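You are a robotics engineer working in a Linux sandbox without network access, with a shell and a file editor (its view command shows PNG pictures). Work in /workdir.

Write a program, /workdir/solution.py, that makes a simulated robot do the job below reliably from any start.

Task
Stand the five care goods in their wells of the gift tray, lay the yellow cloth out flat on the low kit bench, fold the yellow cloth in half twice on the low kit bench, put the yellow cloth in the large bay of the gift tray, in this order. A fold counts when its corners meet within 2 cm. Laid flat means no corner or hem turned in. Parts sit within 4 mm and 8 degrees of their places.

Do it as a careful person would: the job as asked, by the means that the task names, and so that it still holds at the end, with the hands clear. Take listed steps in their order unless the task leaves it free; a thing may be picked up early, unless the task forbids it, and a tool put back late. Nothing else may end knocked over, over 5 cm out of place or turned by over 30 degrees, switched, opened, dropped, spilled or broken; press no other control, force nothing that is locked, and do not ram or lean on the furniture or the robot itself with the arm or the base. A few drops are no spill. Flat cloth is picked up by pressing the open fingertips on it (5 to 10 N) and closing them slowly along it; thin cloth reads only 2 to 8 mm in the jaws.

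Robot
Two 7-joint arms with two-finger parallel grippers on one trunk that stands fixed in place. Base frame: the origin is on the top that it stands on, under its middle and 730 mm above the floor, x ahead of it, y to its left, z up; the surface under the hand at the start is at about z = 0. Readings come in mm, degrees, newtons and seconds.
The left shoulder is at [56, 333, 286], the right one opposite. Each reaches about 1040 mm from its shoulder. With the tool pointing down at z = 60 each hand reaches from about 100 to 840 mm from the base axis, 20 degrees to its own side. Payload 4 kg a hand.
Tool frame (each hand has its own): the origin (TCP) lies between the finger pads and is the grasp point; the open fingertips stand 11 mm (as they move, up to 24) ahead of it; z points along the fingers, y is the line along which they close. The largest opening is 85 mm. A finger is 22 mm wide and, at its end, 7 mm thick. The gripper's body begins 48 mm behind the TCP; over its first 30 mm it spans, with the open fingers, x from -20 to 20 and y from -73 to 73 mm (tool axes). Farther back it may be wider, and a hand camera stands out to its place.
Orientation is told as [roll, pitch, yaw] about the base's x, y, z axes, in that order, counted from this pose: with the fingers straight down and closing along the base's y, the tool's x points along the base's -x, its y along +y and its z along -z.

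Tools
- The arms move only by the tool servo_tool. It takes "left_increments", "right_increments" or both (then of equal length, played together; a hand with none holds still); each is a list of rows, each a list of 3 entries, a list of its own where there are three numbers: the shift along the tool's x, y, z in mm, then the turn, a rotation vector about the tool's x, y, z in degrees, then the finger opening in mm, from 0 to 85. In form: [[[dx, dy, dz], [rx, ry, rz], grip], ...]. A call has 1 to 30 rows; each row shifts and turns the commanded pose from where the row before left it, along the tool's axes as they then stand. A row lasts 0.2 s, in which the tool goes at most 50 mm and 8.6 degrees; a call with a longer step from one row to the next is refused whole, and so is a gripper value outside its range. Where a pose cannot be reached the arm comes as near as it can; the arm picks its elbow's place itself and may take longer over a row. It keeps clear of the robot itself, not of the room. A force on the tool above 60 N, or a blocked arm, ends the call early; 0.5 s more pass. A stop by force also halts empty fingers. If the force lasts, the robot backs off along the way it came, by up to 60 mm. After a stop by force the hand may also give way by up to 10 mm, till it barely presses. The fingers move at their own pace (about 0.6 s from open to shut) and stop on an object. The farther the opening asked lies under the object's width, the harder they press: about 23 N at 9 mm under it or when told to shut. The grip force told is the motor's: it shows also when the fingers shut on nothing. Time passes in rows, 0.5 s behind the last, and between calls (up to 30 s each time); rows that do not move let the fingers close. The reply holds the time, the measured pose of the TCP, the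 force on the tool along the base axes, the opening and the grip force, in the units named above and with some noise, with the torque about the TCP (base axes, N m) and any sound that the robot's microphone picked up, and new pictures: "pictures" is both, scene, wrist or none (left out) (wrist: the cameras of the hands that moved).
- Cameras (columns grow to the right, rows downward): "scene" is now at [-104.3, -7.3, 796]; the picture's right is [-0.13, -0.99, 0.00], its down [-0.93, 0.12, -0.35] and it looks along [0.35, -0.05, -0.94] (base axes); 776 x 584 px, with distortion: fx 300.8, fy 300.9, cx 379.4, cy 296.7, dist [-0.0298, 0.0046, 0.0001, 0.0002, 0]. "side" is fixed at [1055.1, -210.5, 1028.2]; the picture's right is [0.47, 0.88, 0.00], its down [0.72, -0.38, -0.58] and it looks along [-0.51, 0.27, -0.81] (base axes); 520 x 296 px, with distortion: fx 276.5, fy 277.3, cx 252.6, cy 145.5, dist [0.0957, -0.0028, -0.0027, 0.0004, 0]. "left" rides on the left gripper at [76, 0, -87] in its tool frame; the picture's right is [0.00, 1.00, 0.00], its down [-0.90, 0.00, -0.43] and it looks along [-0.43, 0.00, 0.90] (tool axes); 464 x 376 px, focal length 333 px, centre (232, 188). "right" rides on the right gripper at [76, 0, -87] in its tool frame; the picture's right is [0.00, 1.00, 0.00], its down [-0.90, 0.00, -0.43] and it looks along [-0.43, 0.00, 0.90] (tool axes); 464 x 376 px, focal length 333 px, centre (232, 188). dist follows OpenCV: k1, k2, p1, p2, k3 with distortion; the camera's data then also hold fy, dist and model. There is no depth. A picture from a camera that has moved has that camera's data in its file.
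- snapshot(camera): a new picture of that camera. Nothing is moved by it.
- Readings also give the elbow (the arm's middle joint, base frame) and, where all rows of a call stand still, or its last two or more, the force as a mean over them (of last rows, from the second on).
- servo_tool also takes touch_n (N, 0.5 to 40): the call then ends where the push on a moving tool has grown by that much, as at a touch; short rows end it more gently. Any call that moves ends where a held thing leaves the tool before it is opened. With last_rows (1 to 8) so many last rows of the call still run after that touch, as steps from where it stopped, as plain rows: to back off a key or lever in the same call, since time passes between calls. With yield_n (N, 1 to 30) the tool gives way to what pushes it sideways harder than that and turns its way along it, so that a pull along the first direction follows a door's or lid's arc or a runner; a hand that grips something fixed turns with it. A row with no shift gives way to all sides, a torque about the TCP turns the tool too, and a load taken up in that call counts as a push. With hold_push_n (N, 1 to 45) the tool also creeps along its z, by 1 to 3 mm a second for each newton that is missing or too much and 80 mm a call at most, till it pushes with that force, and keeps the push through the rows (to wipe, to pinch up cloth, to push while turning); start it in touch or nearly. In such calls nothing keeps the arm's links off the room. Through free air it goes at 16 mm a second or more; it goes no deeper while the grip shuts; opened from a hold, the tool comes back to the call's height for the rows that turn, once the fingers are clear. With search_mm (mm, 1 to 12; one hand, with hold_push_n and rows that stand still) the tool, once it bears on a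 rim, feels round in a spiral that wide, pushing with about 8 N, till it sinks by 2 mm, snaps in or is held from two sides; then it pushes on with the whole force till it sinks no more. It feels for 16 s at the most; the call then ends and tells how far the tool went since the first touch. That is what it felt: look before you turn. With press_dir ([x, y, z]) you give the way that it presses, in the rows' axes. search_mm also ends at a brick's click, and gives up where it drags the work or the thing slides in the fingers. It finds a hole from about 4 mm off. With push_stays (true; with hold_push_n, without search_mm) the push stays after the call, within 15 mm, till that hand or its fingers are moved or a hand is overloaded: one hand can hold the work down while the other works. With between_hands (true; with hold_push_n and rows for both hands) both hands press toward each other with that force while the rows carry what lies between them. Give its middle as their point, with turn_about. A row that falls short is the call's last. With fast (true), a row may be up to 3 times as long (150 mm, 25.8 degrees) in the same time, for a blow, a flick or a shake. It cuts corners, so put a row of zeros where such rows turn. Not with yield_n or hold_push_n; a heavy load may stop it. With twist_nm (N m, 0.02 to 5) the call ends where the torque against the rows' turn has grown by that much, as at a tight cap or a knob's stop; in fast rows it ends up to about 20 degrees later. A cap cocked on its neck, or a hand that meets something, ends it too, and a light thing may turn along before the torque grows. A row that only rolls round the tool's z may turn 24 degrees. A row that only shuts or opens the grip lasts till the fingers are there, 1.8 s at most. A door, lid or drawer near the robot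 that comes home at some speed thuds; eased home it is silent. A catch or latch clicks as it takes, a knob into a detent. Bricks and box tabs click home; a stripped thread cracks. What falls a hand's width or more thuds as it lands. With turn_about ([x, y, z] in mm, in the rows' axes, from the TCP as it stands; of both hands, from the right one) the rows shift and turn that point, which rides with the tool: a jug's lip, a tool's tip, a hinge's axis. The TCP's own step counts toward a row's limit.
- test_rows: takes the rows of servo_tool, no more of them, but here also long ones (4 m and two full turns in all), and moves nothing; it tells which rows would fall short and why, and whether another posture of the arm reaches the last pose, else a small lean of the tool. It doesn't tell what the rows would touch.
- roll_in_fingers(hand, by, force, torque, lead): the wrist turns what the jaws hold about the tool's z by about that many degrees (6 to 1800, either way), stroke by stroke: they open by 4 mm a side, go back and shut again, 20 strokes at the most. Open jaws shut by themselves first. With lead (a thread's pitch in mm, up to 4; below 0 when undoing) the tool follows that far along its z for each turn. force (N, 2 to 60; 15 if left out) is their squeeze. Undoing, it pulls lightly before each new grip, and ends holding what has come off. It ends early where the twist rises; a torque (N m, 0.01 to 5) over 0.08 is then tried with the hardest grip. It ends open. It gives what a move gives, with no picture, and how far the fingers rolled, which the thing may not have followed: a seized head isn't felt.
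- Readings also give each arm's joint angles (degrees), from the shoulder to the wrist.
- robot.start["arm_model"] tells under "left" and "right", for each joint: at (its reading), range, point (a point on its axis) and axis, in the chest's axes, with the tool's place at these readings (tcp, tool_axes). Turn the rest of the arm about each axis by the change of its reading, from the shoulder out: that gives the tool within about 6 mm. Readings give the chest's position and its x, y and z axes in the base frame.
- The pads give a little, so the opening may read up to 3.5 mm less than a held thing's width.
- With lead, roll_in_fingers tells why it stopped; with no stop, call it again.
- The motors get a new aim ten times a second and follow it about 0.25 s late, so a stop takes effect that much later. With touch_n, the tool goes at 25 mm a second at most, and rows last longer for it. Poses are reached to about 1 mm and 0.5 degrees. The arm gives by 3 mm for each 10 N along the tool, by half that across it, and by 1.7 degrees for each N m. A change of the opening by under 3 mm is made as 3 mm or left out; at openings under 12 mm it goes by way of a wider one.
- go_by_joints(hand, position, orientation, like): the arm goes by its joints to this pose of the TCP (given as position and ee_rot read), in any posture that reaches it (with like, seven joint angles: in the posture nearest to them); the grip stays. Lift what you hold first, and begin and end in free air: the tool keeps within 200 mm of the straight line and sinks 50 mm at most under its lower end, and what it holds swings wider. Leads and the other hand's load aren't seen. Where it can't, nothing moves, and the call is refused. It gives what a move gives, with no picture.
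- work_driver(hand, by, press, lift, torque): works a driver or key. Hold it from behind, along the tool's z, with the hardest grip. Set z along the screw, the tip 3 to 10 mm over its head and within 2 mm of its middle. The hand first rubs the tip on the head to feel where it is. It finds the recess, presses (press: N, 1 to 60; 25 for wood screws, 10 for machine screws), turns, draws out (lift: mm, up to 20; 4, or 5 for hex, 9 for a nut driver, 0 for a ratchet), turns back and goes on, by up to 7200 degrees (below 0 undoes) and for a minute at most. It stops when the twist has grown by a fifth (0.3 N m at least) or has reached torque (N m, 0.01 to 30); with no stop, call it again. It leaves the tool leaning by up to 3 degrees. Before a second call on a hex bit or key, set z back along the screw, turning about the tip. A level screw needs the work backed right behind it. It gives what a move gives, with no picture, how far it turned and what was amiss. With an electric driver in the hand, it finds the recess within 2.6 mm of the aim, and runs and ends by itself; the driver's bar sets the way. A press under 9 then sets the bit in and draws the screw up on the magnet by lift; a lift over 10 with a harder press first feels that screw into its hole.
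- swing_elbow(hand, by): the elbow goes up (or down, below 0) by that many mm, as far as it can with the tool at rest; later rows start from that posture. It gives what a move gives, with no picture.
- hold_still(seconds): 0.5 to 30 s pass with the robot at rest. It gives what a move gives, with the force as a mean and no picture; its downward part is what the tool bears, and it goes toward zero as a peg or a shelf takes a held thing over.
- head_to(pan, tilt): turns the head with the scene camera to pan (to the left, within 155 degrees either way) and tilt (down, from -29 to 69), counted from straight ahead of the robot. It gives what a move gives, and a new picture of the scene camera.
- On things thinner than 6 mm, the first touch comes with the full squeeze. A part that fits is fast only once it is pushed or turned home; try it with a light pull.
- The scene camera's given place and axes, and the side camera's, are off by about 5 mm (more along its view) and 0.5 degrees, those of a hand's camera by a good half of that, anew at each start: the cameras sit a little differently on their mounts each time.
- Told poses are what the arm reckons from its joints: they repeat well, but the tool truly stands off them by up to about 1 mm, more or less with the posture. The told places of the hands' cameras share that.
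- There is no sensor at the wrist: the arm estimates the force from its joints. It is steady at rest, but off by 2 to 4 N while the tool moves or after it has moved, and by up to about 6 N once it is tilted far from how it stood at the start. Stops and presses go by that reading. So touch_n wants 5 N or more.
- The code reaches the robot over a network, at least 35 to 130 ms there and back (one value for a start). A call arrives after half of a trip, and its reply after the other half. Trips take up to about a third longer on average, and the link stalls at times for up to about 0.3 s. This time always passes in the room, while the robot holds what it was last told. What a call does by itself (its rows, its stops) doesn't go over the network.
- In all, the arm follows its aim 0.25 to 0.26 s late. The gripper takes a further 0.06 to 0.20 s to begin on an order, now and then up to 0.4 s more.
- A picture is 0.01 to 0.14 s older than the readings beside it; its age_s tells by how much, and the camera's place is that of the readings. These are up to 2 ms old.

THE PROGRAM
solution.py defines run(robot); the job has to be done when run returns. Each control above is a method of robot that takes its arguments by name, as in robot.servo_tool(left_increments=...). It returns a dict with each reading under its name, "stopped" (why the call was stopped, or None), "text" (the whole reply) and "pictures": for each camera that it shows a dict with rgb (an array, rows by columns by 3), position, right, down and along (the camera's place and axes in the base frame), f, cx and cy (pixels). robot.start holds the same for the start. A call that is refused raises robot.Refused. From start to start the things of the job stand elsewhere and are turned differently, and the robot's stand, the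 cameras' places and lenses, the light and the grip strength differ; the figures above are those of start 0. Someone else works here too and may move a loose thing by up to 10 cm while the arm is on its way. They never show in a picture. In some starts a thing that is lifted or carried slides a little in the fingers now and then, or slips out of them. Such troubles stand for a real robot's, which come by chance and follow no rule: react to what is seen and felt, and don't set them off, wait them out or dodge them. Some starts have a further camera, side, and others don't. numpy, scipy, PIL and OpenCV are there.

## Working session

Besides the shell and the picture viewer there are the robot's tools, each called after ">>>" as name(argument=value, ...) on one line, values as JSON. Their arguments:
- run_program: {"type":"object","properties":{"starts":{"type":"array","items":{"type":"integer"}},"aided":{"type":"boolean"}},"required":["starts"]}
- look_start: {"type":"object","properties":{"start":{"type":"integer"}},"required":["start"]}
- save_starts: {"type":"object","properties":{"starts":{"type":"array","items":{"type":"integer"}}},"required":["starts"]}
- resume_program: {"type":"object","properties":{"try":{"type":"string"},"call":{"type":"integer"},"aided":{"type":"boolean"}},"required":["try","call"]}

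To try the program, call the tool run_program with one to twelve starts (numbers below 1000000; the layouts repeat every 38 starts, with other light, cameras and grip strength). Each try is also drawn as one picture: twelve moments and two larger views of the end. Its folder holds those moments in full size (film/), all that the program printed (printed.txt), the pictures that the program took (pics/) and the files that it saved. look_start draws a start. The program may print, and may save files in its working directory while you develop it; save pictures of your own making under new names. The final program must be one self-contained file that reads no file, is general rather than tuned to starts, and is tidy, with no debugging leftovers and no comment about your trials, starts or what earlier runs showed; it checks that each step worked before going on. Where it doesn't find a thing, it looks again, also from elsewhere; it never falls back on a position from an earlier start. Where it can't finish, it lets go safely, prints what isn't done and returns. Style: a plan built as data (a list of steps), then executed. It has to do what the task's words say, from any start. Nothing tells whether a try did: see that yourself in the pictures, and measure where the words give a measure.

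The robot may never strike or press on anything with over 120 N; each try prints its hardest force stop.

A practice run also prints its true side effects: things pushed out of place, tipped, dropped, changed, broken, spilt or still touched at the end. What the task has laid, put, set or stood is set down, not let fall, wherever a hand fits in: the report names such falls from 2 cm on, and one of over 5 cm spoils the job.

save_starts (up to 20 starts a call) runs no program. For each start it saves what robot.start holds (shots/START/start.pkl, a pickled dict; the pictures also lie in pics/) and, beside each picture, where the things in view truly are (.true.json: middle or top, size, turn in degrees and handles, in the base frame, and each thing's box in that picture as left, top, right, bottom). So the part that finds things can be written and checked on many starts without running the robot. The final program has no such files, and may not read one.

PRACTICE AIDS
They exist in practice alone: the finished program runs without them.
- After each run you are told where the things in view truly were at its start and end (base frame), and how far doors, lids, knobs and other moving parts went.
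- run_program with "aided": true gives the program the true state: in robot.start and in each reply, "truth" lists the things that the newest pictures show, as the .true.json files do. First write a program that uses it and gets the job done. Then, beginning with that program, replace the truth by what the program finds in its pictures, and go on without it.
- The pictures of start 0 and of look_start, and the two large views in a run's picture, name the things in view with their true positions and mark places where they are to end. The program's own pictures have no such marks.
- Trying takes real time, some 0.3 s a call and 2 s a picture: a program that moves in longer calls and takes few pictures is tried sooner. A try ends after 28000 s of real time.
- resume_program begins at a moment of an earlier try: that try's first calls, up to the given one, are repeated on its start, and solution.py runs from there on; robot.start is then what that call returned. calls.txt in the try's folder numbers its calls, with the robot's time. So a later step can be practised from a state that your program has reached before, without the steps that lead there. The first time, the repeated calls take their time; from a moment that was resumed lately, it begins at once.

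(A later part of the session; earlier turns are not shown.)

```bash
cd /workdir; cat dev/cloth.py
```

```text
# ---------------------------------------------------------------- handling the cloth

# xy is where the fingers meet. If anchored, the finger that lies toward `across` stays where it was set down.
Pinch = namedtuple('Pinch', 'xy across width anchored')
# length is what hangs under the fingers; gap is what the hands are drawn apart to, turning in line with each other.
Hold = namedtuple('Hold', 'pinches forward length gap lean splay force anchor seq', defaults=(None, 0, 0, 8, 0, False))
# Where cloth is laid: its middle, the height there, the headings allowed, how far it is dragged, what it is lifted over.
Spot = namedtuple('Spot', 'centre floor angles drags over lean', defaults=(0, None, (150, 100, 60), 0, 0))
Stance = namedtuple('Stance', 'centre angle gap z lean twist', defaults=(0,))
Plan = namedtuple('Plan', 'carry pinches pick lift lay')
SIGN = {'left': 1, 'right': -1}


def leaning(toward, angle):
    """The turn that moves the hand's body toward a direction."""
    return turn(angle * at(left_of(toward), 0))


def hem_pinch(tip, side, width):
    along = tip.sides[side]
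    inward = left_of(along) * np.sign(left_of(along) @ tip.sides[1 - side])
    return Pinch(tip.point + (width + 9) * along + 0.3 * width * inward, heading(along), width, True)


def blend(a, b, count):
    return [Stance(*(u + (v - u) * (k + 1) / count for u, v in zip(a, b))) for k in range(count)]


class Carry:
    """One or two hands that hold the cloth, as a pair; a stance's angle is the heading from the right to the left one."""

    def __init__(self, yaws, twists, forward, splay):
        self.hands, self.yaws, self.twists, self.forward, self.splay = list(yaws), yaws, twists, forward, splay

    def pose(self, hand, stance):
        out = SIGN[hand] * way(stance.angle)
        yaw = stance.angle + self.yaws[hand] + (stance.twist - 1) * self.twists[hand]
        R = leaning(way(stance.angle + self.forward), stance.lean) @ leaning(out, self.splay) @ rpy(0, 0, yaw)
        return at(stance.centre + out * stance.gap / 2, stance.z) - tip_length(0) * R[:, 2], R

    def paths(self, stances):
        return {hand: [self.pose(hand, stance) for stance in stances] for hand in self.hands}


class Handler:
    """Looks at the cloth, draws it along the bench, picks it up and lays it down."""

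    def __init__(self, arms, bench):
        self.arms, self.bench = arms, bench
        self.where = bench.heap.p[:2] if bench.heap else None
        bench.heap = None
        grid = Chart((400, 0), 120, 0, 10).points.reshape(-1, 3)
        self.centre = grid[(np.minimum(self.room(grid), 250) - 0.4 * np.linalg.norm(grid - [410, 0, 0], axis=1)).argmax(), :2]

    def room(self, points):
        """How far points on the bench lie from its edges, the things on it and the robot's own feet."""
        feet = [np.linalg.norm(points[:, :2] - foot[:2], axis=1) - 110 for foot in (*self.arms.shoulder.values(), np.zeros(2))]
        return np.min([self.bench.top.inset(points), *feet] + [solid.distance(points) for solid in self.bench.solids()], 0)

    def park(self, hand):
        arms = self.arms
        p, home = arms.pose(hand)[0], (arms.shoulder[hand] + [280, SIGN[hand] * 240, -60], rpy(0, 0, 180 + 30 * SIGN[hand]))
        if np.linalg.norm(p - home[0]) > 20:
            arms.go({hand: [(at(p, max(p[2], 135)),), (*home, 85)]})
        if np.linalg.norm(arms.pose(hand)[0] - home[0]) > 40:
            log('PARK by joints')
            arms.go_by_joints(hand, *home)
        arms.straighten(hand)

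    def glance(self, pan):
        """Where the head camera sees the cloth, or None."""
        self.arms.now = self.arms.robot.head_to(pan=pan, tilt=62)
        self.bench.note_heap([View(self.arms.now['pictures']['scene'])], self.bench.top.p, 720)
        heap, self.bench.heap = self.bench.heap, None
        return heap and heap.p[:2]

    def see(self, distance=420, floor=0):
        """Finds the cloth and takes its outline."""
        self.park('right')
        for pan in (0, 0, 25, -25, 50):
            where = self.glance(pan) if self.where is None else self.where
            if where is None:
                continue
            log('  SEE', where)
            sheet = Sheet(self.bench.look(at(where, floor), distance, 15, (-115, 0, 115)), where, floor)
            keep(self.arms, self.bench, sheet, where)
            self.where = sheet.middle if sheet.share > 0.04 else None
            if self.where is not None and np.linalg.norm(sheet.middle - where) < (90 if sheet.whole else 30):
                log('SHEET', int(100 * sheet.share), sheet.middle, oc(self.arms))
                return sheet
        return None

    def route(self, carry, pick, angle, hold, spot, drag):
        """The stances that lift the cloth till it hangs, and those that then lay it down by drawing it forward."""
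        forward, length = way(angle + carry.forward), hold.length
        start, gap = spot.centre - forward * (length / 2 + drag), hold.gap or pick.gap * 1.015
        low = pick._replace(z=length + 35 + spot.over if spot.over else 45 if hold.gap else length + 25)
        profile = ((0, length + 35, 0), (5, length + 10, 0), (0.6 * drag + 15, length - 24, 0.1),
                   (length + drag - 40, 30, 0.8), (length + drag, 6 + 0.25 * hold.lean, 1))
        lay = [Stance(start + s * forward, angle, gap, spot.floor + z, spot.lean + (hold.lean - spot.lean) * share) for s, z, share in profile]
        high = lay[0]._replace(centre=start if spot.over or not gap else spot.centre, gap=gap - 15 * bool(hold.gap), z=length + 35 + spot.over)
        return [low] + blend(low, high, 2 + int(abs(angle - pick.angle) / 20)), lay

    def margin(self, carry, stances, hold, spot):
        """How much room the arms and the laid cloth have on a route; below 0 it can't be taken."""
        arms, paths, worst = self.arms, carry.paths(stances), 30
        for hand, poses in paths.items():
            rolls = np.unwrap([arms.posture(hand, *pose).roll for pose in poses], period=360)
            worst = min(worst, 162 - np.abs(rolls).max(), *(arms.ease(hand, *pose, passing=True) for pose in poses))
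            if worst < 0:
                return worst
            worst = min(worst, 20 + clearance(hand_balls(40, 0), poses, self.bench.solids()).min() * 5)
        if len(paths) == 2:
            worst = min(worst, *(3 * arms.apart(*poses) for poses in zip(paths['left'], paths['right'])))
        end, forward = stances[-1], way(stances[-1].angle + carry.forward)
        cloth = [at(end.centre - back * forward + side * (end.gap / 2 + 30) * way(end.angle), 0)
                 for back in np.linspace(-20, hold.length + 30, 5) for side in (-1, 0, 1)]
        if spot.floor:
            return min(worst, *(np.linalg.norm(stance.centre - arms.shoulder['left'][:2]) / 5 - 35 for stance in stances))
        return min(worst, self.room(np.array(cloth)).min() / 2 + 3)

    def plan(self, hold, spot):
        """Chooses the hands, how they are turned and which way the cloth is laid: (worth, Plan or None)."""
        best, pair = (0, None), len(hold.pinches) == 2
        orders = [dict(zip(order, hold.pinches)) for order in itertools.permutations(HANDS, len(hold.pinches))]
        for pinches in orders:
            places = np.array([pinches[hand].xy for hand in HANDS if hand in pinches])
            angle = 90 + wrap(heading(places[0] - places[-1]) - 90) if pair else hold.forward
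            if pair and abs(angle - 90) > 115:
                continue
            pick = Stance(places.mean(0), angle, np.linalg.norm(places[0] - places[-1]), 0, 0, 1)
            twists = {h: wrap(p.across - angle - 180 * (h == 'left')) * bool(hold.gap) for h, p in pinches.items()}
            forwards = (90, -90) if hold.forward is None else (math.copysign(90, wrap(hold.forward - angle)) * pair,)
            ends = (spot.angles or range(0, 181, 15)) if pair else [a + k for a in spot.angles or range(0, 360, 15) for k in (-360, 0, 360) if abs(a + k - angle) < 270]
            for forward, *flips in itertools.product(forwards, *[(90, -90)] * len(pinches)):
                carry = Carry({h: p.across + flip - angle for (h, p), flip in zip(pinches.items(), flips)}, twists, forward, hold.splay)
                if any(self.arms.ease(hand, *carry.pose(hand, pick)) < 0 for hand in pinches):
                    continue
                for end, drag in itertools.product(sorted(ends, key=lambda end: abs(end - angle)), spot.drags):
                    bias = (1 if 'left' in pinches else 0.5) / (1 + abs(end - angle) / 200) * drag
                    if 10 * bias > best[0]:
                        lift, lay = self.route(carry, pick, end, hold, spot, drag)
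                        worth = bias * min(self.margin(carry, [pick] + lift + lay, hold, spot), 10)
                        best = (worth, Plan(carry, pinches, pick, lift, lay)) if worth > best[0] else best
        log('  plan', best[0], best[1] and [list(best[1][1]), round(best[1][2].angle), round(best[1][4][0].angle), best[1][0].forward, round(np.linalg.norm(best[1][4][0].centre-best[1][4][-1].centre)-hold.length)])
        return best

    def touch(self, hands, floor=0):
        self.arms.go({h: [(at(self.arms.pose(h)[0], floor + 10),)] for h in hands}, step=4, touch_n=6)

    def slide_fingers(self, widths, anchors, force):
        """Slides the pressing fingertips to new openings; an anchor is the side of the finger that keeps its place."""
        rows = {}
        for hand, width in widths.items():
            before = self.arms.grip[hand]
            steps = [before] + [before + (width - before) * share for share in (0, 0.3, 0.6, 1, 1)]
            rows[hand] = [[[0, anchors[hand] * (a - b) / 2, 0], [0, 0, 0], b] for a, b in zip(steps, steps[1:])]
        self.arms.play(rows, hold_push_n=force)

    def pinch(self, plan, anchors, hold, top):
        """Pinches the cloth up with each hand, coming down from the height top."""
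        arms, (carry, pinches, pick) = self.arms, plan[:3]

        def over(hand, z):
            p, R = carry.pose(hand, pick._replace(z=z))
            return p - anchors[hand] * pinches[hand].width / 2 * R[:, 1], R, pinches[hand].width
        for hand in HANDS:
            if hand not in pinches:
                self.park(hand)
                continue
            p, R, width = over(hand, top + 65)
            here = arms.pose(hand)[0]
            aside = at(-way(pick.angle) * max(0, 220 - pick.gap), 0) * (hand == 'right' and len(pinches) == 2)
            arms.go({hand: [(at(here, max(here[2], 135)),), (p + aside, R, width), (p,)]})
        for z in (top + 4, top):
            arms.go({h: [over(h, z), (None,)] for h in pinches}, step=25)
        log('   aim', *[arms.pose(h)[0] - over(h, top)[0] for h in pinches])
        for hands in [[h] for h in list(pinches)[::-1]] if hold.seq else [pinches]:
            self.touch(hands)
            self.slide_fingers(dict.fromkeys(hands, 0), anchors, hold.force)
        log('   shut', *[arms.pose(h)[0] - carry.pose(h, pick)[0] for h in pinches], [arms.width(h) for h in pinches])
        if WATCH: stage(arms, 'shut', 'wrist', pinches)
        arms.go(carry.paths([pick._replace(z=40)]), step=15)
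        if WATCH: stage(arms, 'z40', 'wrist', pinches)

    def holding(self, hands):
        return all(self.arms.width(hand) > 0.5 for hand in hands)

    def let_go(self, plan, anchors, pressing, lifted=True):
        """Opens the fingers, either smoothing the pinched ridge out or just over the cloth, and draws the hands back."""
        arms, hands = self.arms, plan.carry.hands
        if pressing:
            self.touch(hands)
            self.slide_fingers({h: plan.pinches[h].width + 4 for h in hands}, anchors, 6)
        else:
            arms.go({h: [(None, None, 26), (None,)] for h in hands})
        end = plan.lay[-1] if lifted else plan.pick
        arms.go({h: [backed(arms.pose(h), 20), (at(arms.pose(h)[0], 100), plan.carry.pose(h, end._replace(lean=end.lean / 3))[1])] for h in hands}, step=25)
        if len(hands) == 2:
            (p, _), (q, _) = map(arms.pose, HANDS)
            arms.go({'right': [(q + unit(q - p) * max(0, 230 - np.linalg.norm(q - p)),)]})

    def shake(self, hand):
        """Flicks the hanging cloth so that its folds drop open."""
        p = self.arms.pose(hand)[0]
        side = at(left_of(unit((p - self.arms.shoulder[hand])[:2])), 0)
        stage(self.arms, 'hung', 'wrist', [hand])
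        self.arms.go({hand: [(p - 145 * UP,), (p,)] * 5 + [(None,)] * 3}, step=148, fast=True)
        stage(self.arms, 'flicked', 'wrist', [hand])
        self.arms.go({hand: [(p + k * 70 * side - 20 * UP,) for k in (1, -1) * 4] + [(p,)] + [(None,)] * 8}, step=148, fast=True)
        stage(self.arms, 'swung', 'wrist', [hand])

    def relay(self, hold, spot, plan, top=14):
        """Picks the cloth up, lets it hang and lays it down; true if it stayed in the fingers."""
        arms, (carry, pinches, pick, lift, lay) = self.arms, plan
        anchors = {h: p.anchored * np.sign(carry.pose(h, pick)[1][:2, 1] @ way(p.across)) for h, p in pinches.items()}
        forward = way(pick.angle + carry.forward)
        if hold.anchor:
            anchors = {h: hold.anchor * np.sign(carry.pose(h, pick)[1][:2, 1] @ forward) for h in pinches}
        pick = pick._replace(centre=pick.centre + forward * hold.anchor * hold.pinches[0].width / 2)
        plan, lift = plan._replace(pick=pick), [lift[0]._replace(centre=pick.centre)] + lift[1:]
        log(' HOLD', 1, [np.round(p.xy).tolist() for p in hold.pinches]); log('  plan', list(pinches), round(pick.angle), round(lay[0].angle), carry.forward)
        self.pinch(plan, anchors, hold, top)
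        if not self.holding(pinches):
            show(arms, '  MISSED', pinches)
            self.let_go(plan, anchors, True, False)
            return False
        arms.go(carry.paths(lift), step=25)
        if hold.gap and self.holding(pinches):
            arms.go(carry.paths([lift[-1]._replace(gap=hold.gap)]), step=2.5, touch_n=7)
            lay = [stance._replace(gap=np.linalg.norm(arms.pose('left')[0] - arms.pose('right')[0])) for stance in lay]
        if spot.over and not spot.floor:
            self.shake(carry.hands[0])
        show(arms, '  up', pinches)
        if WATCH: stage(arms, 'up', 'wrist', pinches)
        for _ in range(3):
            if not arms.go(carry.paths(lay[:1] * 3 + lay[1:]), step=25):
                break
        show(arms, '  laid', pinches)
        if WATCH: stage(arms, 'laid', 'wrist', pinches)
        held = self.holding(pinches)
        self.let_go(plan, anchors, not hold.lean and not spot.floor)
        self.where = spot.centre
        return held

    def tow_path(self, sheet, xy):
        """A curve along which a point of the cloth draws the rest after it to the free middle of the bench."""
        t = np.linspace(0, 1, 13)[:, None, None]
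        vias = Chart((xy + self.centre) / 2, 320, 0, 40).points[..., :2].reshape(-1, 2)
        ends = self.centre + 165 * circle(18)
        paths = (1 - t) ** 2 * xy + 2 * t * (1 - t) * np.repeat(vias, len(ends), 0) + t ** 2 * np.tile(ends, (len(vias), 1))
        trail = [np.tile(sheet.middle, (paths.shape[1], 1))]
        for points in paths[1:]:
            lag = np.linalg.norm(points - trail[-1], axis=1, keepdims=True)
            trail.append(points + (trail[-1] - points) * np.minimum(1, max(150, np.linalg.norm(xy - sheet.middle)) / lag))
        lead = paths - trail
        lags, angles = np.linalg.norm(lead, axis=-1), np.degrees(np.unwrap(np.arctan2(lead[..., 1], lead[..., 0]), axis=0))
        hand, cloth = (self.room(np.pad(np.reshape(p, (-1, 2)), ((0, 0), (0, 1)))).reshape(lags.shape) for p in (paths, trail))
        length = np.linalg.norm(np.diff(paths, axis=0), axis=-1).sum(0)
        worth = (np.minimum(cloth, 190).mean(0) - 0.7 * np.linalg.norm(trail[-1] - self.centre, axis=1) - 0.15 * np.abs(length - 620)
                 - 400 * np.maximum(0.85 - lags.min(0) / lags[0], 0) - 5 * np.maximum(70 - hand[2:].min(0), 0))
        for k in np.argsort(-worth)[:400:4]:
            yield paths[:, k], angles[:, k]

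    def tow(self, tip, paths):
        """Presses on a corner and draws it along the first of the paths that an arm can follow."""
        arms, outward = self.arms, heading(-sum(tip.sides))
        for (points, angles), hand, flip in itertools.product(paths, HANDS, (0, 180)):
            yaws = outward + flip + angles - angles[0] + np.linspace(0, 1, len(angles)) * wrap(angles[0] - outward)
            poses = [(at(xy, 25), rpy(0, 0, yaw)) for xy, yaw in zip(points, yaws)]
            if (min(arms.ease(hand, *pose) for pose in poses) > 1 and clearance(hand_balls(22, 22), poses, self.bench.solids()).min() > 0
                    and np.abs(np.diff([arms.posture(hand, *pose).roll for pose in poses])).max() < 180):
                break
        else:
            return False
        log(' HOLD', 1, np.round(points[::3]).tolist()); log('  plan tow', hand, angles[[0, -1]])
        self.park(HANDS[hand == 'left'])
        here = arms.pose(hand)[0]
        arms.go({hand: [(at(here, max(here[2], 135)),), (at(points[0], 110), poses[0][1], 22), (at(points[0], 42),), (None,)]})
        self.touch([hand])
        arms.go({hand: [(at(p, arms.pose(hand)[0][2]), R) for p, R in poses[:1] + poses]}, step=16, angle=6, hold_push_n=7)
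        show(arms, '  towed', [hand])
        arms.go({hand: [raised(arms.pose(hand), 15), raised(arms.pose(hand), 90)]}, step=25)
        self.where = points[-1] - 150 * way(angles[-1])
        return True

    def stretch(self, a, b, by):
        """Presses on two places and draws them apart; false if the hands can't reach them."""
        arms, options = self.arms, []
        for ends, *flips in itertools.product(((a, b), (b, a)), *[range(0, 360, 90)] * 2):
            poses = {h: (at(xy, 42), rpy(0, 0, heading(a - b) + flip)) for h, xy, flip in zip(HANDS, ends, flips)}
            room = clearance(hand_balls(22, 22), list(poses.values()), self.bench.solids()).min() - 15
            options.append((min(*(arms.ease(h, *poses[h]) for h in HANDS), arms.apart(*poses.values()) / 2, room), poses))
        ease, poses = max(options, key=lambda option: option[0])
        log(' HOLD', 1, np.round([a, b]).tolist()); log('  plan stretch', ease)
        if ease < 3:
            return False
        for hand, (p, R) in poses.items():
            here = arms.pose(hand)[0]
            arms.go({hand: [(at(here, max(here[2], 135)),), (at(p, 110), R, 22), (p,)]})
        self.touch(HANDS)
        arms.go({h: [(None,), (arms.pose(h)[0] + at(by * unit(poses[h][0][:2] - (a + b) / 2), 0),)] for h in HANDS}, step=3, hold_push_n=7)
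        arms.go({h: [raised(arms.pose(h), 15), raised(arms.pose(h), 110)] for h in HANDS}, step=25)
        self.where = (a + b) / 2
        return True


def second_fold(loose, crease):
    """The hold across the middle of the halved cloth; the hands stand back to back, as near as they can."""
    line, (outer, anchor, force, width, seq) = unit(crease - loose), V2
    pinches = tuple(Pinch(p, heading(line) + 90, width, False) for p in (loose + outer * line, crease - 6 * line))
    return Hold(pinches, None, (SIDE - width) / 2 + 10, lean=25, splay=3, force=force, anchor=anchor, seq=seq)


class Folder(Handler):
    """Lays the cloth flat, folds it and puts it in the tray."""

    def __init__(self, arms, bench):
        super().__init__(arms, bench)
        self.sheet = self.short = self.crease = self.closed = None

    def hang(self, sheet, a, b, width):
        """Hangs the cloth from the hem between two corners and lays it out."""
        hold = Hold((hem_pinch(a, 0, width), hem_pinch(b, 1, width)), heading(-left_of(b.point - a.point)), SIDE - 25, SIDE - 2 * width - 7)
        spot = Spot(self.centre, drags=(60,))
        plan = self.plan(hold, spot)[1]
        return bool(plan) and self.relay(hold, spot, plan, 22) is not None

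    def shake_out(self, xy, across):
        """Lifts the cloth by one place till it hangs free and lays it in the middle of the bench."""
        hold, spot = Hold((Pinch(xy, across + 90, 44, False),), across, 1.2 * SIDE), Spot(self.centre, drags=(60,), over=60)
        plan = self.plan(hold, spot)[1]
        return bool(plan) and self.relay(hold, spot, plan, 45) is not None

    def draw_out(self, sheet, tip):
        return self.tow(tip, self.tow_path(sheet, tip.point + 27 * unit(sum(tip.sides))))

    def smooth(self, sheet, tip):
        outward = unit(tip.point - sheet.middle)
        done = self.tow(tip, [(np.linspace(tip.point - 26 * outward, tip.point + 24 * outward, 4), np.full(4, heading(outward)))])
        self.where = sheet.middle + 30 * outward
        return done

    def square(self, sheet, allowed):
        """Pulls the shorter diagonal of a skewed cloth out; false if it needs none or can't be reached."""
        a, b = min(sheet.corners[::2], sheet.corners[1::2], key=lambda ends: np.linalg.norm(ends[0] - ends[1]))
        lack = math.sqrt(2) * SIDE - np.linalg.norm(a - b)
        log('  lack', lack)
        self.short = unit(b - a) if self.short is None else self.short
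        return lack > allowed and self.stretch(a + 30 * unit(b - a), b + 30 * unit(a - b), lack / 2 + 2)

    def moves(self, sheet, stalled):
        """What may open the cloth further: (merit, place, action)."""
        corners = sorted((tip for tip in sheet.tips if tip.worth > 0.12), key=lambda tip: tip.index)
        flaws = {tip.index: sheet.flaw(tip.point) for tip in sheet.tips}
        for a, b in itertools.permutations(corners, 2):
            chord = b.point - a.point
            between = [tip for tip in corners if 0 < (tip.index - a.index) % len(sheet.ring) < (b.index - a.index) % len(sheet.ring)]
            beyond = np.mean((sheet.chart.points[sheet.mask > 0][:, :2] - a.point) @ left_of(chord) < 0)
            if 150 < np.linalg.norm(chord) < SIDE + 5:
                chance = a.worth * b.worth * np.prod([1 - tip.worth for tip in between]) * np.interp(beyond, (0.1, 0.45), (1, 0.15))
                log('   pair', a.point, b.point, round(100 * beyond), round(100 * chance))
                yield 2 * chance, (a.point + b.point) / 2, functools.partial(self.hang, sheet, a, b, 44 + 6 * (stalled % 2))
        for tip in sheet.tips:
            yield 0.02 + 0.6 * tip.worth * (sheet.share < 0.81) * 0.2 ** stalled, tip.point, functools.partial(self.draw_out, sheet, tip)
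            if sheet.share > 0.895 and stalled < 3 and tip.worth > 0.05:
                yield 2 + flaws[tip.index] / 100, tip.point, functools.partial(self.smooth, sheet, tip)
            inward = unit(sum(tip.sides))
            yield (0.01 + 5 * (stalled > 3) + 0.4 * (stalled > 0 and sheet.share < 0.6)) * (0.2 + tip.worth), tip.point, functools.partial(self.shake_out, tip.point + 32 * inward, heading(-inward))
        for across in (0, 90):
            yield 0.001, sheet.middle, functools.partial(self.shake_out, sheet.middle, across)

    def lay_flat(self):
        best, stalled, stretches, tried = 0, 0, 0, []
        for _ in range(ROUNDS):
            sheet = self.sheet = self.see()
            if not sheet:
                return False
            best, stalled = (sheet.share, 0) if sheet.share > best + 0.02 else (best, stalled + 1)
            flaw = max(map(sheet.flaw, sheet.corners))
            log(' misfit', np.array(sheet.misfit(SIDE, SIDE)), np.array(list(map(sheet.flaw, sheet.corners))))
            if sheet.share > 0.89 and max(sheet.misfit(SIDE - 8, SIDE - 8)) < 16 and flaw < 15 + 3 * stalled:
                if self.square(sheet, 9 + 5 * stretches):
                    stretches += 1
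                    continue
                if flaw < 12 + 3 * stalled and self.first_fold(sheet):
                    return True
            moves = [(merit * 0.25 ** sum(np.linalg.norm(place - old) < 15 for old in tried[-3:]), place, action) for merit, place, action in self.moves(sheet, stalled)]
            for merit, place, action in sorted(moves, key=lambda move: -move[0]):
                log('  try', action.func.__name__, round(100 * merit))
                if action():
                    tried.append(place)
                    self.short = self.short if action.func == self.smooth else None
                    best, stalled = (0, 0) if action.func == self.shake_out else (best, stalled)
                    break
        return False

    def fold_angles(self):
        """The headings of the first crease that let both hands make the second one."""
        ends = {a: SIDE / 4 * way(a + 90) for a in range(0, 181, 15)}
        worths = {a: self.plan(second_fold(self.centre - end, self.centre + end), Spot(self.centre))[0] for a, end in ends.items()}
        return [a for a in worths if worths[a] >= 0.8 * max(worths.values())]

    def first_fold(self, sheet):
        """The hold, spot and plan for folding the flat cloth, or None."""
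        middles, options = (sheet.corners + np.roll(sheet.corners, 1, 0)) / 2, []
        for a, b in (middles[::2], middles[1::2]):
            line = unit(b - a)
            hold = Hold(tuple(Pinch(p, heading(line) + 90, 40, False) for p in (a + 14 * line, b - 14 * line)), None, SIDE / 2 - 10, lean=25)
            spot = Spot(self.centre, angles=self.fold_angles)
            worth, plan = self.plan(hold, spot)
            suits = plan and self.short @ way(plan.pick.angle) * (self.short @ way(plan.pick.angle + plan.carry.forward)) < 0
            options.append((worth * (4 if suits else 1), plan, hold, spot))
        _, plan, hold, spot = max(options, key=lambda option: option[0])
        return plan and (hold, spot, plan)

    def fold_once(self):
        hold, spot, plan = self.first_fold(self.sheet)
        self.crease = way(plan.lay[0].angle + plan.carry.forward)
        self.sheet = self.relay(hold, spot, plan) and self.see(350)
        if self.sheet: log(' misfit', np.array(self.sheet.misfit(SIDE, SIDE / 2)), np.array(list(map(self.sheet.flaw, self.sheet.corners))))
        return bool(self.sheet) and max(self.sheet.misfit(SIDE, SIDE / 2)) < 9

    def fold_again(self):
        middles = (self.sheet.corners + np.roll(self.sheet.corners, 1, 0)) / 2
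        loose, crease = (middles[pick(middles @ self.crease)] for pick in (np.argmin, np.argmax))
        hold, spot = second_fold(loose, crease), Spot(self.centre)
        plan = self.plan(hold, spot)[1]
        if not plan:
            return False
        angle = plan.lay[0].angle
        self.spine = way(angle + plan.carry.forward)
        self.closed = way(angle + plan.carry.forward) + SIGN[plan.carry.hands[1]] * way(angle)
        self.sheet = self.relay(hold, spot, plan, 18) and self.see(290)
        if self.sheet: log(' misfit', np.array(self.sheet.misfit(SIDE / 2, SIDE / 2)), np.array(list(map(self.sheet.flaw, self.sheet.corners))))
        return bool(self.sheet) and max(self.sheet.misfit(SIDE / 2, SIDE / 2)) < 14

    def pack(self):
        """Gathers the four loose corners in one hand, so that they can't part, and lays the packet in the bay."""
        p, R = self.bench.tray
        corner = self.sheet.corners[(self.sheet.corners @ self.closed).argmin()]
        inward = unit(self.sheet.corners.mean(0) - corner)
        kind, inset, width, force = V3
        if kind == 'across':
            pinch, length = Pinch(corner + inset * inward, heading(inward) + 90, width, False), 0.71 * SIDE - 2 * inset
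        elif kind == 'along':
            pinch, length = Pinch(corner + inset * inward, heading(inward), width, True), 0.71 * SIDE - inset
        else:
            sides = [unit(c - corner) for c in sorted(self.sheet.corners, key=lambda c: np.linalg.norm(c - corner))[1:3]]
            a, b = sorted(sides, key=lambda side: -side @ self.spine)
            pinch, length = Pinch(corner + inset * a + 16 * b, heading(a), width, True), 0.71 * SIDE - inset
        hold = Hold((pinch,), heading(-inward), length, lean=15, force=force)
        spot = Spot((p + R @ [0, 35, 0])[:2], Tray.FLOOR, [heading(R[:, 0]) + a for a in (45, 135, 225, 315)], (60,), 80, 40)
        plan = self.plan(hold, spot)[1]
        if not plan or not self.relay(hold, spot, plan, 24):
            return False
        hand, = plan.carry.hands
        stage(self.arms, 'free', 'wrist', [hand])
        end = plan.lay[-1]._replace(lean=8, z=60)
        for what in FLAT:
            p, R = plan.carry.pose(hand, end._replace(centre=end.centre + way(end.angle) * {'pat': 3, 'spread': -22}[what]))
            self.arms.go({hand: [(p, R, {'pat': 0, 'spread': 18}[what]), (None,), (None,)]})
            self.touch([hand], Tray.FLOOR)
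            if what == 'spread':
                self.slide_fingers({hand: 58}, {hand: 0}, 6)
            self.arms.go({hand: [(p,)]}, step=25)
            stage(self.arms, what, 'wrist', [hand])
        self.sheet = self.see(260, Tray.FLOOR)
        return bool(self.sheet)

    def close_up(self, xy, floor):
        import pickle
        views = self.bench.look(at(xy, floor), 175, 25, (-115, 0, 115))
        with open('close.pkl', 'ab') as f:
            pickle.dump(dict(views=[v.raw for v in views], mount=self.bench.mount.copy(), where=xy, floor=floor, truth=truth(self.arms)), f)
```

```bash
cd /workdir; cat dev/sheet.py; cat dev/xs.py dev/x7.py dev/starts.py dev/dbg.py dev/mk.sh dev/x4.py
```

```text
# ---------------------------------------------------------------- seeing the cloth

SIDE = 295.0
Tip = namedtuple('Tip', 'index point sides worth')


def left_of(v):
    return np.array([-v[1], v[0]])


def fit_line(points):
    """A point on the line through these points, its direction (first to last) and their spread about it."""
    middle = points.mean(0)
    _, spread, axes = np.linalg.svd(points - middle, full_matrices=False)
    return middle, axes[0] * math.copysign(1, axes[0] @ (points[-1] - points[0])), spread[1] / math.sqrt(len(points))


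def meeting(a, b):
    return a[0] + a[1] * ((b[0] - a[0]) @ left_of(b[1])) / (a[1] @ left_of(b[1]) + 1e-9)


def relief(views, chart, levels):
    """For each point of the chart, the height at which the grain in the pictures agrees best."""
    grains, scores = [], []
    for view in views:
        grain = np.log(view.rgb[..., :2].sum(-1) + 8)
        grain = cv2.GaussianBlur(grain, (0, 0), 0.8) - cv2.GaussianBlur(grain, (0, 0), 3)
        grains.append(grain / np.sqrt(cv2.GaussianBlur(grain * grain, (0, 0), 3) + 0.004 ** 2) * view.clear)
    for z in levels:
        laid = []
        for view, grain in zip(views, grains):
            lens = np.column_stack([np.diag([*view.focal, 0])[:, :2], [*view.centre, 1]])
            plane = np.column_stack([[0, chart.step, 0], [chart.step, 0, 0], at(chart.origin, z) - view.eye])
            laid.append(cv2.warpPerspective(grain, lens @ view.axes @ plane, chart.points.shape[:2], flags=cv2.INTER_LINEAR | cv2.WARP_INVERSE_MAP))
        own = sum(grain * grain for grain in laid)
        scores.append(cv2.GaussianBlur(sum(laid) ** 2 - own, (0, 0), 3.5) / (cv2.GaussianBlur(own, (0, 0), 3.5) + 0.05))
    scores = np.array(scores)
    best = scores[1:-1].argmax(0) + 1
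    a, b, c = (np.take_along_axis(scores, (best + k)[None], 0)[0] for k in (-1, 0, 1))
    return np.interp(best + np.clip(0.5 * (a - c) / np.minimum(a - 2 * b + c, -1e-6), -1, 1), np.arange(len(levels)), levels)


def cloth_in(view):
    """The chance of cloth at each pixel, with the pale sheen on its ridges filled in."""
    chance = view.colour('cloth')
    disc = cv2.getStructuringElement(cv2.MORPH_ELLIPSE, (11, 11))
    closed = cv2.morphologyEx(((chance > 0.4) | (view.clear == 0)).astype(np.uint8), cv2.MORPH_CLOSE, disc)
    pale = (view.tint[..., 2] > 0.1) & (view.tint[..., 1] < 0.17)
    patches = cv2.findContours((closed | pale) * view.clear, cv2.RETR_EXTERNAL, cv2.CHAIN_APPROX_NONE)[0]
    return np.maximum(chance, cv2.erode(cv2.fillPoly(0 * closed, patches, 1), np.ones((5, 5))))


class Sheet:
    """The cloth as it lies: the outline that all the pictures agree on, anticlockwise, and the tips on it."""
    STEP = 2.0

    def __init__(self, views, middle, floor=0):
        self.views, self.floor, self.chart = views, floor, Chart(middle, 300, floor + 2, 1.25)
        yellow, shown = 1.0, False
        for view in views:
            uv = view.project(self.chart.points)
            yellow = np.minimum(yellow, np.where(view.shows(uv), sample(cloth_in(view), uv), 1))
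            shown |= view.shows(uv)
        mask = cv2.morphologyEx(((yellow > 0.4) & shown).astype(np.uint8), cv2.MORPH_CLOSE, np.ones((3, 3)))
        patch = largest_patch(mask)
        self.share = 0 if patch is None else cv2.contourArea(patch) * self.chart.step ** 2 / SIDE ** 2
        if self.share < 0.04:
            return
        self.mask = cv2.fillPoly(0 * mask, [patch], 1)
        self.middle = self.chart.points[self.mask > 0].mean(0)[:2]
        self.whole = bool(shown[cv2.dilate(self.mask, np.ones((9, 9))) > 0].all())
        ring = self.chart.place(patch)
        ring = ring[::-1] if cv2.contourArea(ring.astype(np.float32), True) < 0 else ring
        ring = sum(np.roll(ring, k, 0) for k in (-1, 0, 1)) / 3
        along = np.concatenate([[0], np.cumsum(np.linalg.norm(np.diff(ring, axis=0), axis=1))])
        self.ring = np.column_stack([np.interp(np.arange(0, along[-1], self.STEP), along, c) for c in ring.T])
        self.tips = sorted(self.find_tips(), key=lambda tip: -tip.worth)

    def stretch(self, index, start, end):
        """The outline from start to end millimetres on from one of its points."""
        steps = np.arange(0, abs(end - start) + 1, self.STEP) * math.copysign(1, end - start) + start
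        return self.ring[(index + np.rint(steps / self.STEP).astype(int)) % len(self.ring)]

    def height(self):
        """The height of each point of the chart over what the cloth lies on."""
        height = relief(self.views, self.chart, self.floor + np.arange(-6, 52, 1.5))
        beside = cv2.dilate(self.mask, np.ones((31, 31))) > cv2.dilate(self.mask, np.ones((13, 13)))
        return height - np.clip(np.median(height[beside]), self.floor - 3, self.floor + 3)

    def near(self, xy, radius):
        """The part of the chart that is cloth and lies within radius of a point."""
        return (np.linalg.norm(self.chart.points[..., :2] - xy, axis=-1) < radius) & (self.mask > 0)

    def find_tips(self):
        ahead, behind = (np.roll(self.ring, k, 0) - self.ring for k in (-8, 8))
        turned = np.degrees(np.arctan2(behind[:, 1] * ahead[:, 0] - behind[:, 0] * ahead[:, 1], (ahead * behind).sum(1))) % 360
        for index in np.flatnonzero((turned < 140) & (turned <= np.min([np.roll(turned, k) for k in range(-7, 8)], 0))):
            lines = [fit_line(self.stretch(index, sign * 5, sign * 38)) for sign in (1, -1)]
            point = meeting(*lines)
            blunt = np.linalg.norm(self.stretch(index, -10, 10) - point, axis=1).min()
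            point = point if blunt < 8 else self.ring[index]
            skew, rough = abs(angle_between(lines[0][1], lines[1][1]) - 88), max(lines[0][2], lines[1][2])
            low, high = np.median(self.height[self.near(point, 22)]), np.percentile(self.height[self.near(point, 45)], 75)
            doubt = 0.07 * skew + 0.7 * rough + 0.25 * max(low, 2) + 0.1 * max(high, 2) - 4.6
            log('   tip', point, round(skew), rough, low, high, round(100 / (1 + math.exp(doubt))))
            yield Tip(index, point, [line[1] for line in lines], 1 / (1 + math.exp(doubt)))

    def corners(self):
        """The corners, anticlockwise, of the four straight lines that fit the outline best."""
        box = cv2.boxPoints(cv2.minAreaRect(self.ring.astype(np.float32))).astype(float)
        box = box[::-1] if cv2.contourArea(box.astype(np.float32), True) < 0 else box
        lines = []
        for a, b in zip(box, np.roll(box, -1, 0)):
            along, length = unit(b - a), np.linalg.norm(b - a)
            points = self.ring[(np.abs((self.ring - (a + b) / 2) @ along) < 0.42 * length)
                               & ((self.ring - (a + b) / 2) @ left_of(along) < (self.middle - (a + b) / 2) @ left_of(along))]
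            lines.append(fit_line(points) if len(points) > 5 else (a, along))
        return np.array([meeting(lines[k - 1], lines[k]) for k in range(4)])

    def flaw(self, corner):
        """How high the cloth stands near a corner."""
        near = self.near(corner, 60) & (cv2.erode(self.mask, np.ones((5, 5))) > 0)
        return np.percentile(self.height[near], 90) if near.any() else 99

    def misfit(self, length, width):
        """How far the outline is from a rectangle of this size, in millimetres."""
        sides = np.linalg.norm(self.corners - np.roll(self.corners, -1, 0), axis=1)
        sizes = min(np.abs(sides - np.tile(size, 2)).max() for size in ((length, width), (width, length)))
        missing = max(np.linalg.norm(self.ring - corner, axis=1).min() for corner in self.corners)
        quad = self.corners.astype(np.float32)
        astray = max(abs(cv2.pointPolygonTest(quad, tuple(point), True)) for point in self.ring[::3])
        return sizes, missing, astray

class Stub:
    heap=None
    class top:
        inset=staticmethod(lambda p: np.full(np.shape(p)[:-1],999.))
    def __init__(s,arms): s.arms=arms; s.mount=np.zeros(6)
    def solids(s): return [Solid(np.array([322,371,13.]),rpy(0,0,45)@DOWN,(210,286,26))]
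    look=Bench.look; view=Bench.view
def resumed(robot):
    arms=Arms(robot); f=Folder(arms,Stub(arms)); f.centre=np.array([390.,-50]); 
    for h in HANDS: arms.grip[h]=min(85,arms.width(h))
    return arms,f
def stage(arms,tag,pics='scene',hands=HANDS):
    arms.play({h:[[[0,0,0],[0,0,0],arms.grip[h]]] for h in hands},pictures=pics)
    C=np.array(truth(arms)['own_corners']); 
    log('>',tag,str(C.astype(int).tolist()).replace(' ',''),truth(arms)['lies_open'],[arms.width(h) for h in hands]); return C
def dist(C,a,b): return round(float(np.linalg.norm(C[a]-C[b])))
def spread(C): return np.sort(np.linalg.norm(C[:,None]-C,axis=-1),axis=1).max(0).round()[[1,3]].tolist()
def ccw(C):
    C=C[:,:2]; m=C.mean(0); return C[np.argsort([heading(c-m) for c in C])]
def stretch(f,a,b,by=15,force=7):
    arms=f.arms; line=unit(a-b); best=None
    for order in ((a,b),(b,a)):
        for fl in itertools.product((0,90,180,270),repeat=2):
            poses={h:(at(p+30*unit((a+b)/2-p),40),rpy(0,0,heading(line)+k)) for h,p,k in zip(HANDS,order,fl)}
            w=min(min(arms.ease(h,*poses[h]) for h in HANDS),arms.apart(*poses.values()))
            if not best or w>best[0]: best=w,poses
    poses=best[1]
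    for h in HANDS:
        here=arms.pose(h)[0]; arms.go({h:[(at(here,max(here[2],135)),),(at(poses[h][0],110),poses[h][1],22),(poses[h][0],)]})
    f.touch(HANDS)
    arms.go({h:[(None,),(arms.pose(h)[0]+at(by*unit(poses[h][0][:2]-(a+b)/2),0),)] for h in HANDS},step=3,hold_push_n=force)
    show(arms,'stretched')
    arms.go({h:[raised(arms.pose(h),15),raised(arms.pose(h),110)] for h in HANDS},step=25)
ROUNDS=6; WATCH=False
V2=(14,0,14,50,False); V3=('across',18,64,8); FLAT=('pat',)
def run(robot):
    global V2,V3,WATCH,FLAT
    arms=Arms(robot); k=[0,4,7,37,25,27,36,17,30,22,5,14].index(which(arms))
    V2=[(16,0,14,50,False),(16,1,14,50,False),(16,0,14,44,True),(16,0,24,46,False)][k%4]; V3=[('across',27,84,8),('across',32,85,8),('across',27,84,14)][k%3]; log('V',V2,V3,FLAT)
    bench=Bench(arms); bench.survey(); f=Folder(arms,bench); out=[]
    steps=(f.lay_flat,f.fold_once,f.fold_again,f.pack)
    for i,step in enumerate(steps):
        WATCH=i>1
        ok=step(); log('STEP',step.__name__,ok,arms.now['clock'],_traced.n)
        C=np.array(truth(arms)['own_corners']); D=np.sort(np.linalg.norm(C[:,None]-C,axis=-1),axis=1)
        out.append(round(D[:,1 if step==f.fold_once else 3].max()) if i else ok)
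        if not ok and (i==0 or out[-1]>35): break
    print(out)

STARTS={(648, 372): 0, (692, 358): 1, (676, 375): 2, (650, 428): 3, (648, 393): 4, (671, 348): 5, (636, 311): 6, (640, 371): 7, (688, 380): 8, (674, 349): 9, (671, 370): 10, (626, 427): 11, (653, 378): 12, (627, 419): 13, (623, 375): 14, (614, 405): 15, (676, 390): 16, (634, 384): 17, (571, 375): 18, (615, 465): 19, (610, 325): 20, (663, 376): 21, (647, 413): 22, (673, 385): 23, (656, 394): 24, (647, 441): 25, (642, 397): 26, (635, 387): 27, (587, 429): 28, (633, 369): 29, (667, 394): 30, (642, 335): 31, (650, 436): 32, (654, 421): 33, (619, 377): 34, (638, 370): 35, (676, 370): 36, (644, 404): 37}
def which(arms):
    c=np.array(truth(arms)['centre'][:2]); return STARTS[min(STARTS,key=lambda k:np.linalg.norm(c-k))]

import time as _time
_T0 = _time.time()
def log(*a):
    with open('log.txt', 'a') as f:
        f.write(' '.join(str(np.round(x, 1).tolist()) if isinstance(x, (np.ndarray, float, np.floating)) else str(x) for x in a) + '\n')
def show(b, tag, hands=HANDS):
    L = b.now
    log(tag, f"t{L['clock']:.0f}/{_time.time()-_T0:.0f}", *[f"|{h[0]} {np.round(L[h+'_position']).astype(int).tolist()} {np.round(L[h+'_ee_rot']).astype(int).tolist()} F{np.round(L[h+'_wrist_force']).astype(int).tolist()} w{L[h+'_gripper_width']} g{L[h+'_grip_force']:.0f}" for h in hands], (L['stopped'] or '')[:60])
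def truth(b, name='yellow cloth'):
    for t in b.now.get('truth', []):
        if t['name'] == name: return t
def oc(b):
    t = truth(b)
    return (np.array(t['own_corners']).astype(int).tolist(), t['lies_open']) if t else None
NAMES={'tin':'tin of table wax','bottle':'small oil bottle','dauber':'turned wax dauber','stick':'blue filler stick','block':'red rubbing block'}
def err(bench,name,p,R):
    t=truth(bench.arms,NAMES[name])
    if p is None: return []
    return [p, round(lean_of(-R))]+(['err',p-t['centre'],t['tilt']] if t else [])

_play = Arms.play
def _traced(self, rows, pictures=None, **o):
    r = _play(self, rows, pictures, **o); L = self.now
    _traced.n += -(-len(next(iter(rows.values()))) // 30)
    with open('trace.txt', 'a') as f:
        f.write(f"{_traced.n} t{L['clock']:.0f} " + ' '.join(f"|{h[0]} {np.round(L[h+'_position']).astype(int).tolist()} {np.round(L[h+'_ee_rot']).astype(int).tolist()} F{np.round(L[h+'_wrist_force']).astype(int).tolist()} w{L[h+'_gripper_width']} q{np.round(L[h+'_joint angles']).astype(int).tolist()}".replace(', ', ',') for h in rows) + f" {list(o) or ''} {list(L['pictures']) or ''} {(L['stopped'] or '')[:90]}\n")
    return r
_traced.n = 0
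Arms.play = _traced

def dump(arms, move, held, mount, t):
    import pickle
    with open('held.pkl', 'ab') as f:
        pickle.dump(dict(name=move.name, held=held, mount=mount.copy(), truth=t, pic=arms.now['pictures']['left'], pose=arms.pose('left'), width=arms.width('left')), f)

def keep(arms, bench, sheet, where):
    import pickle
    with open('sheets.pkl', 'ab') as f:
        pickle.dump(dict(views=[v.raw for v in sheet.views], mount=bench.mount.copy(), where=where, floor=sheet.floor, truth=truth(arms), clock=arms.now['clock']), f)
#!/bin/bash
cd /workdir/dev; cat base.py dbg.py vis.py find.py goods.py sheet.py cloth.py "$@" > ../solution.py; python3 -m py_compile ../solution.py
def run(robot):
    arms=Arms(robot); bench=Bench(arms)
    ok=bench.survey() and Packer(arms,bench).fill_wells()
    print(ok); log('DONE',ok,arms.now['clock'])
```

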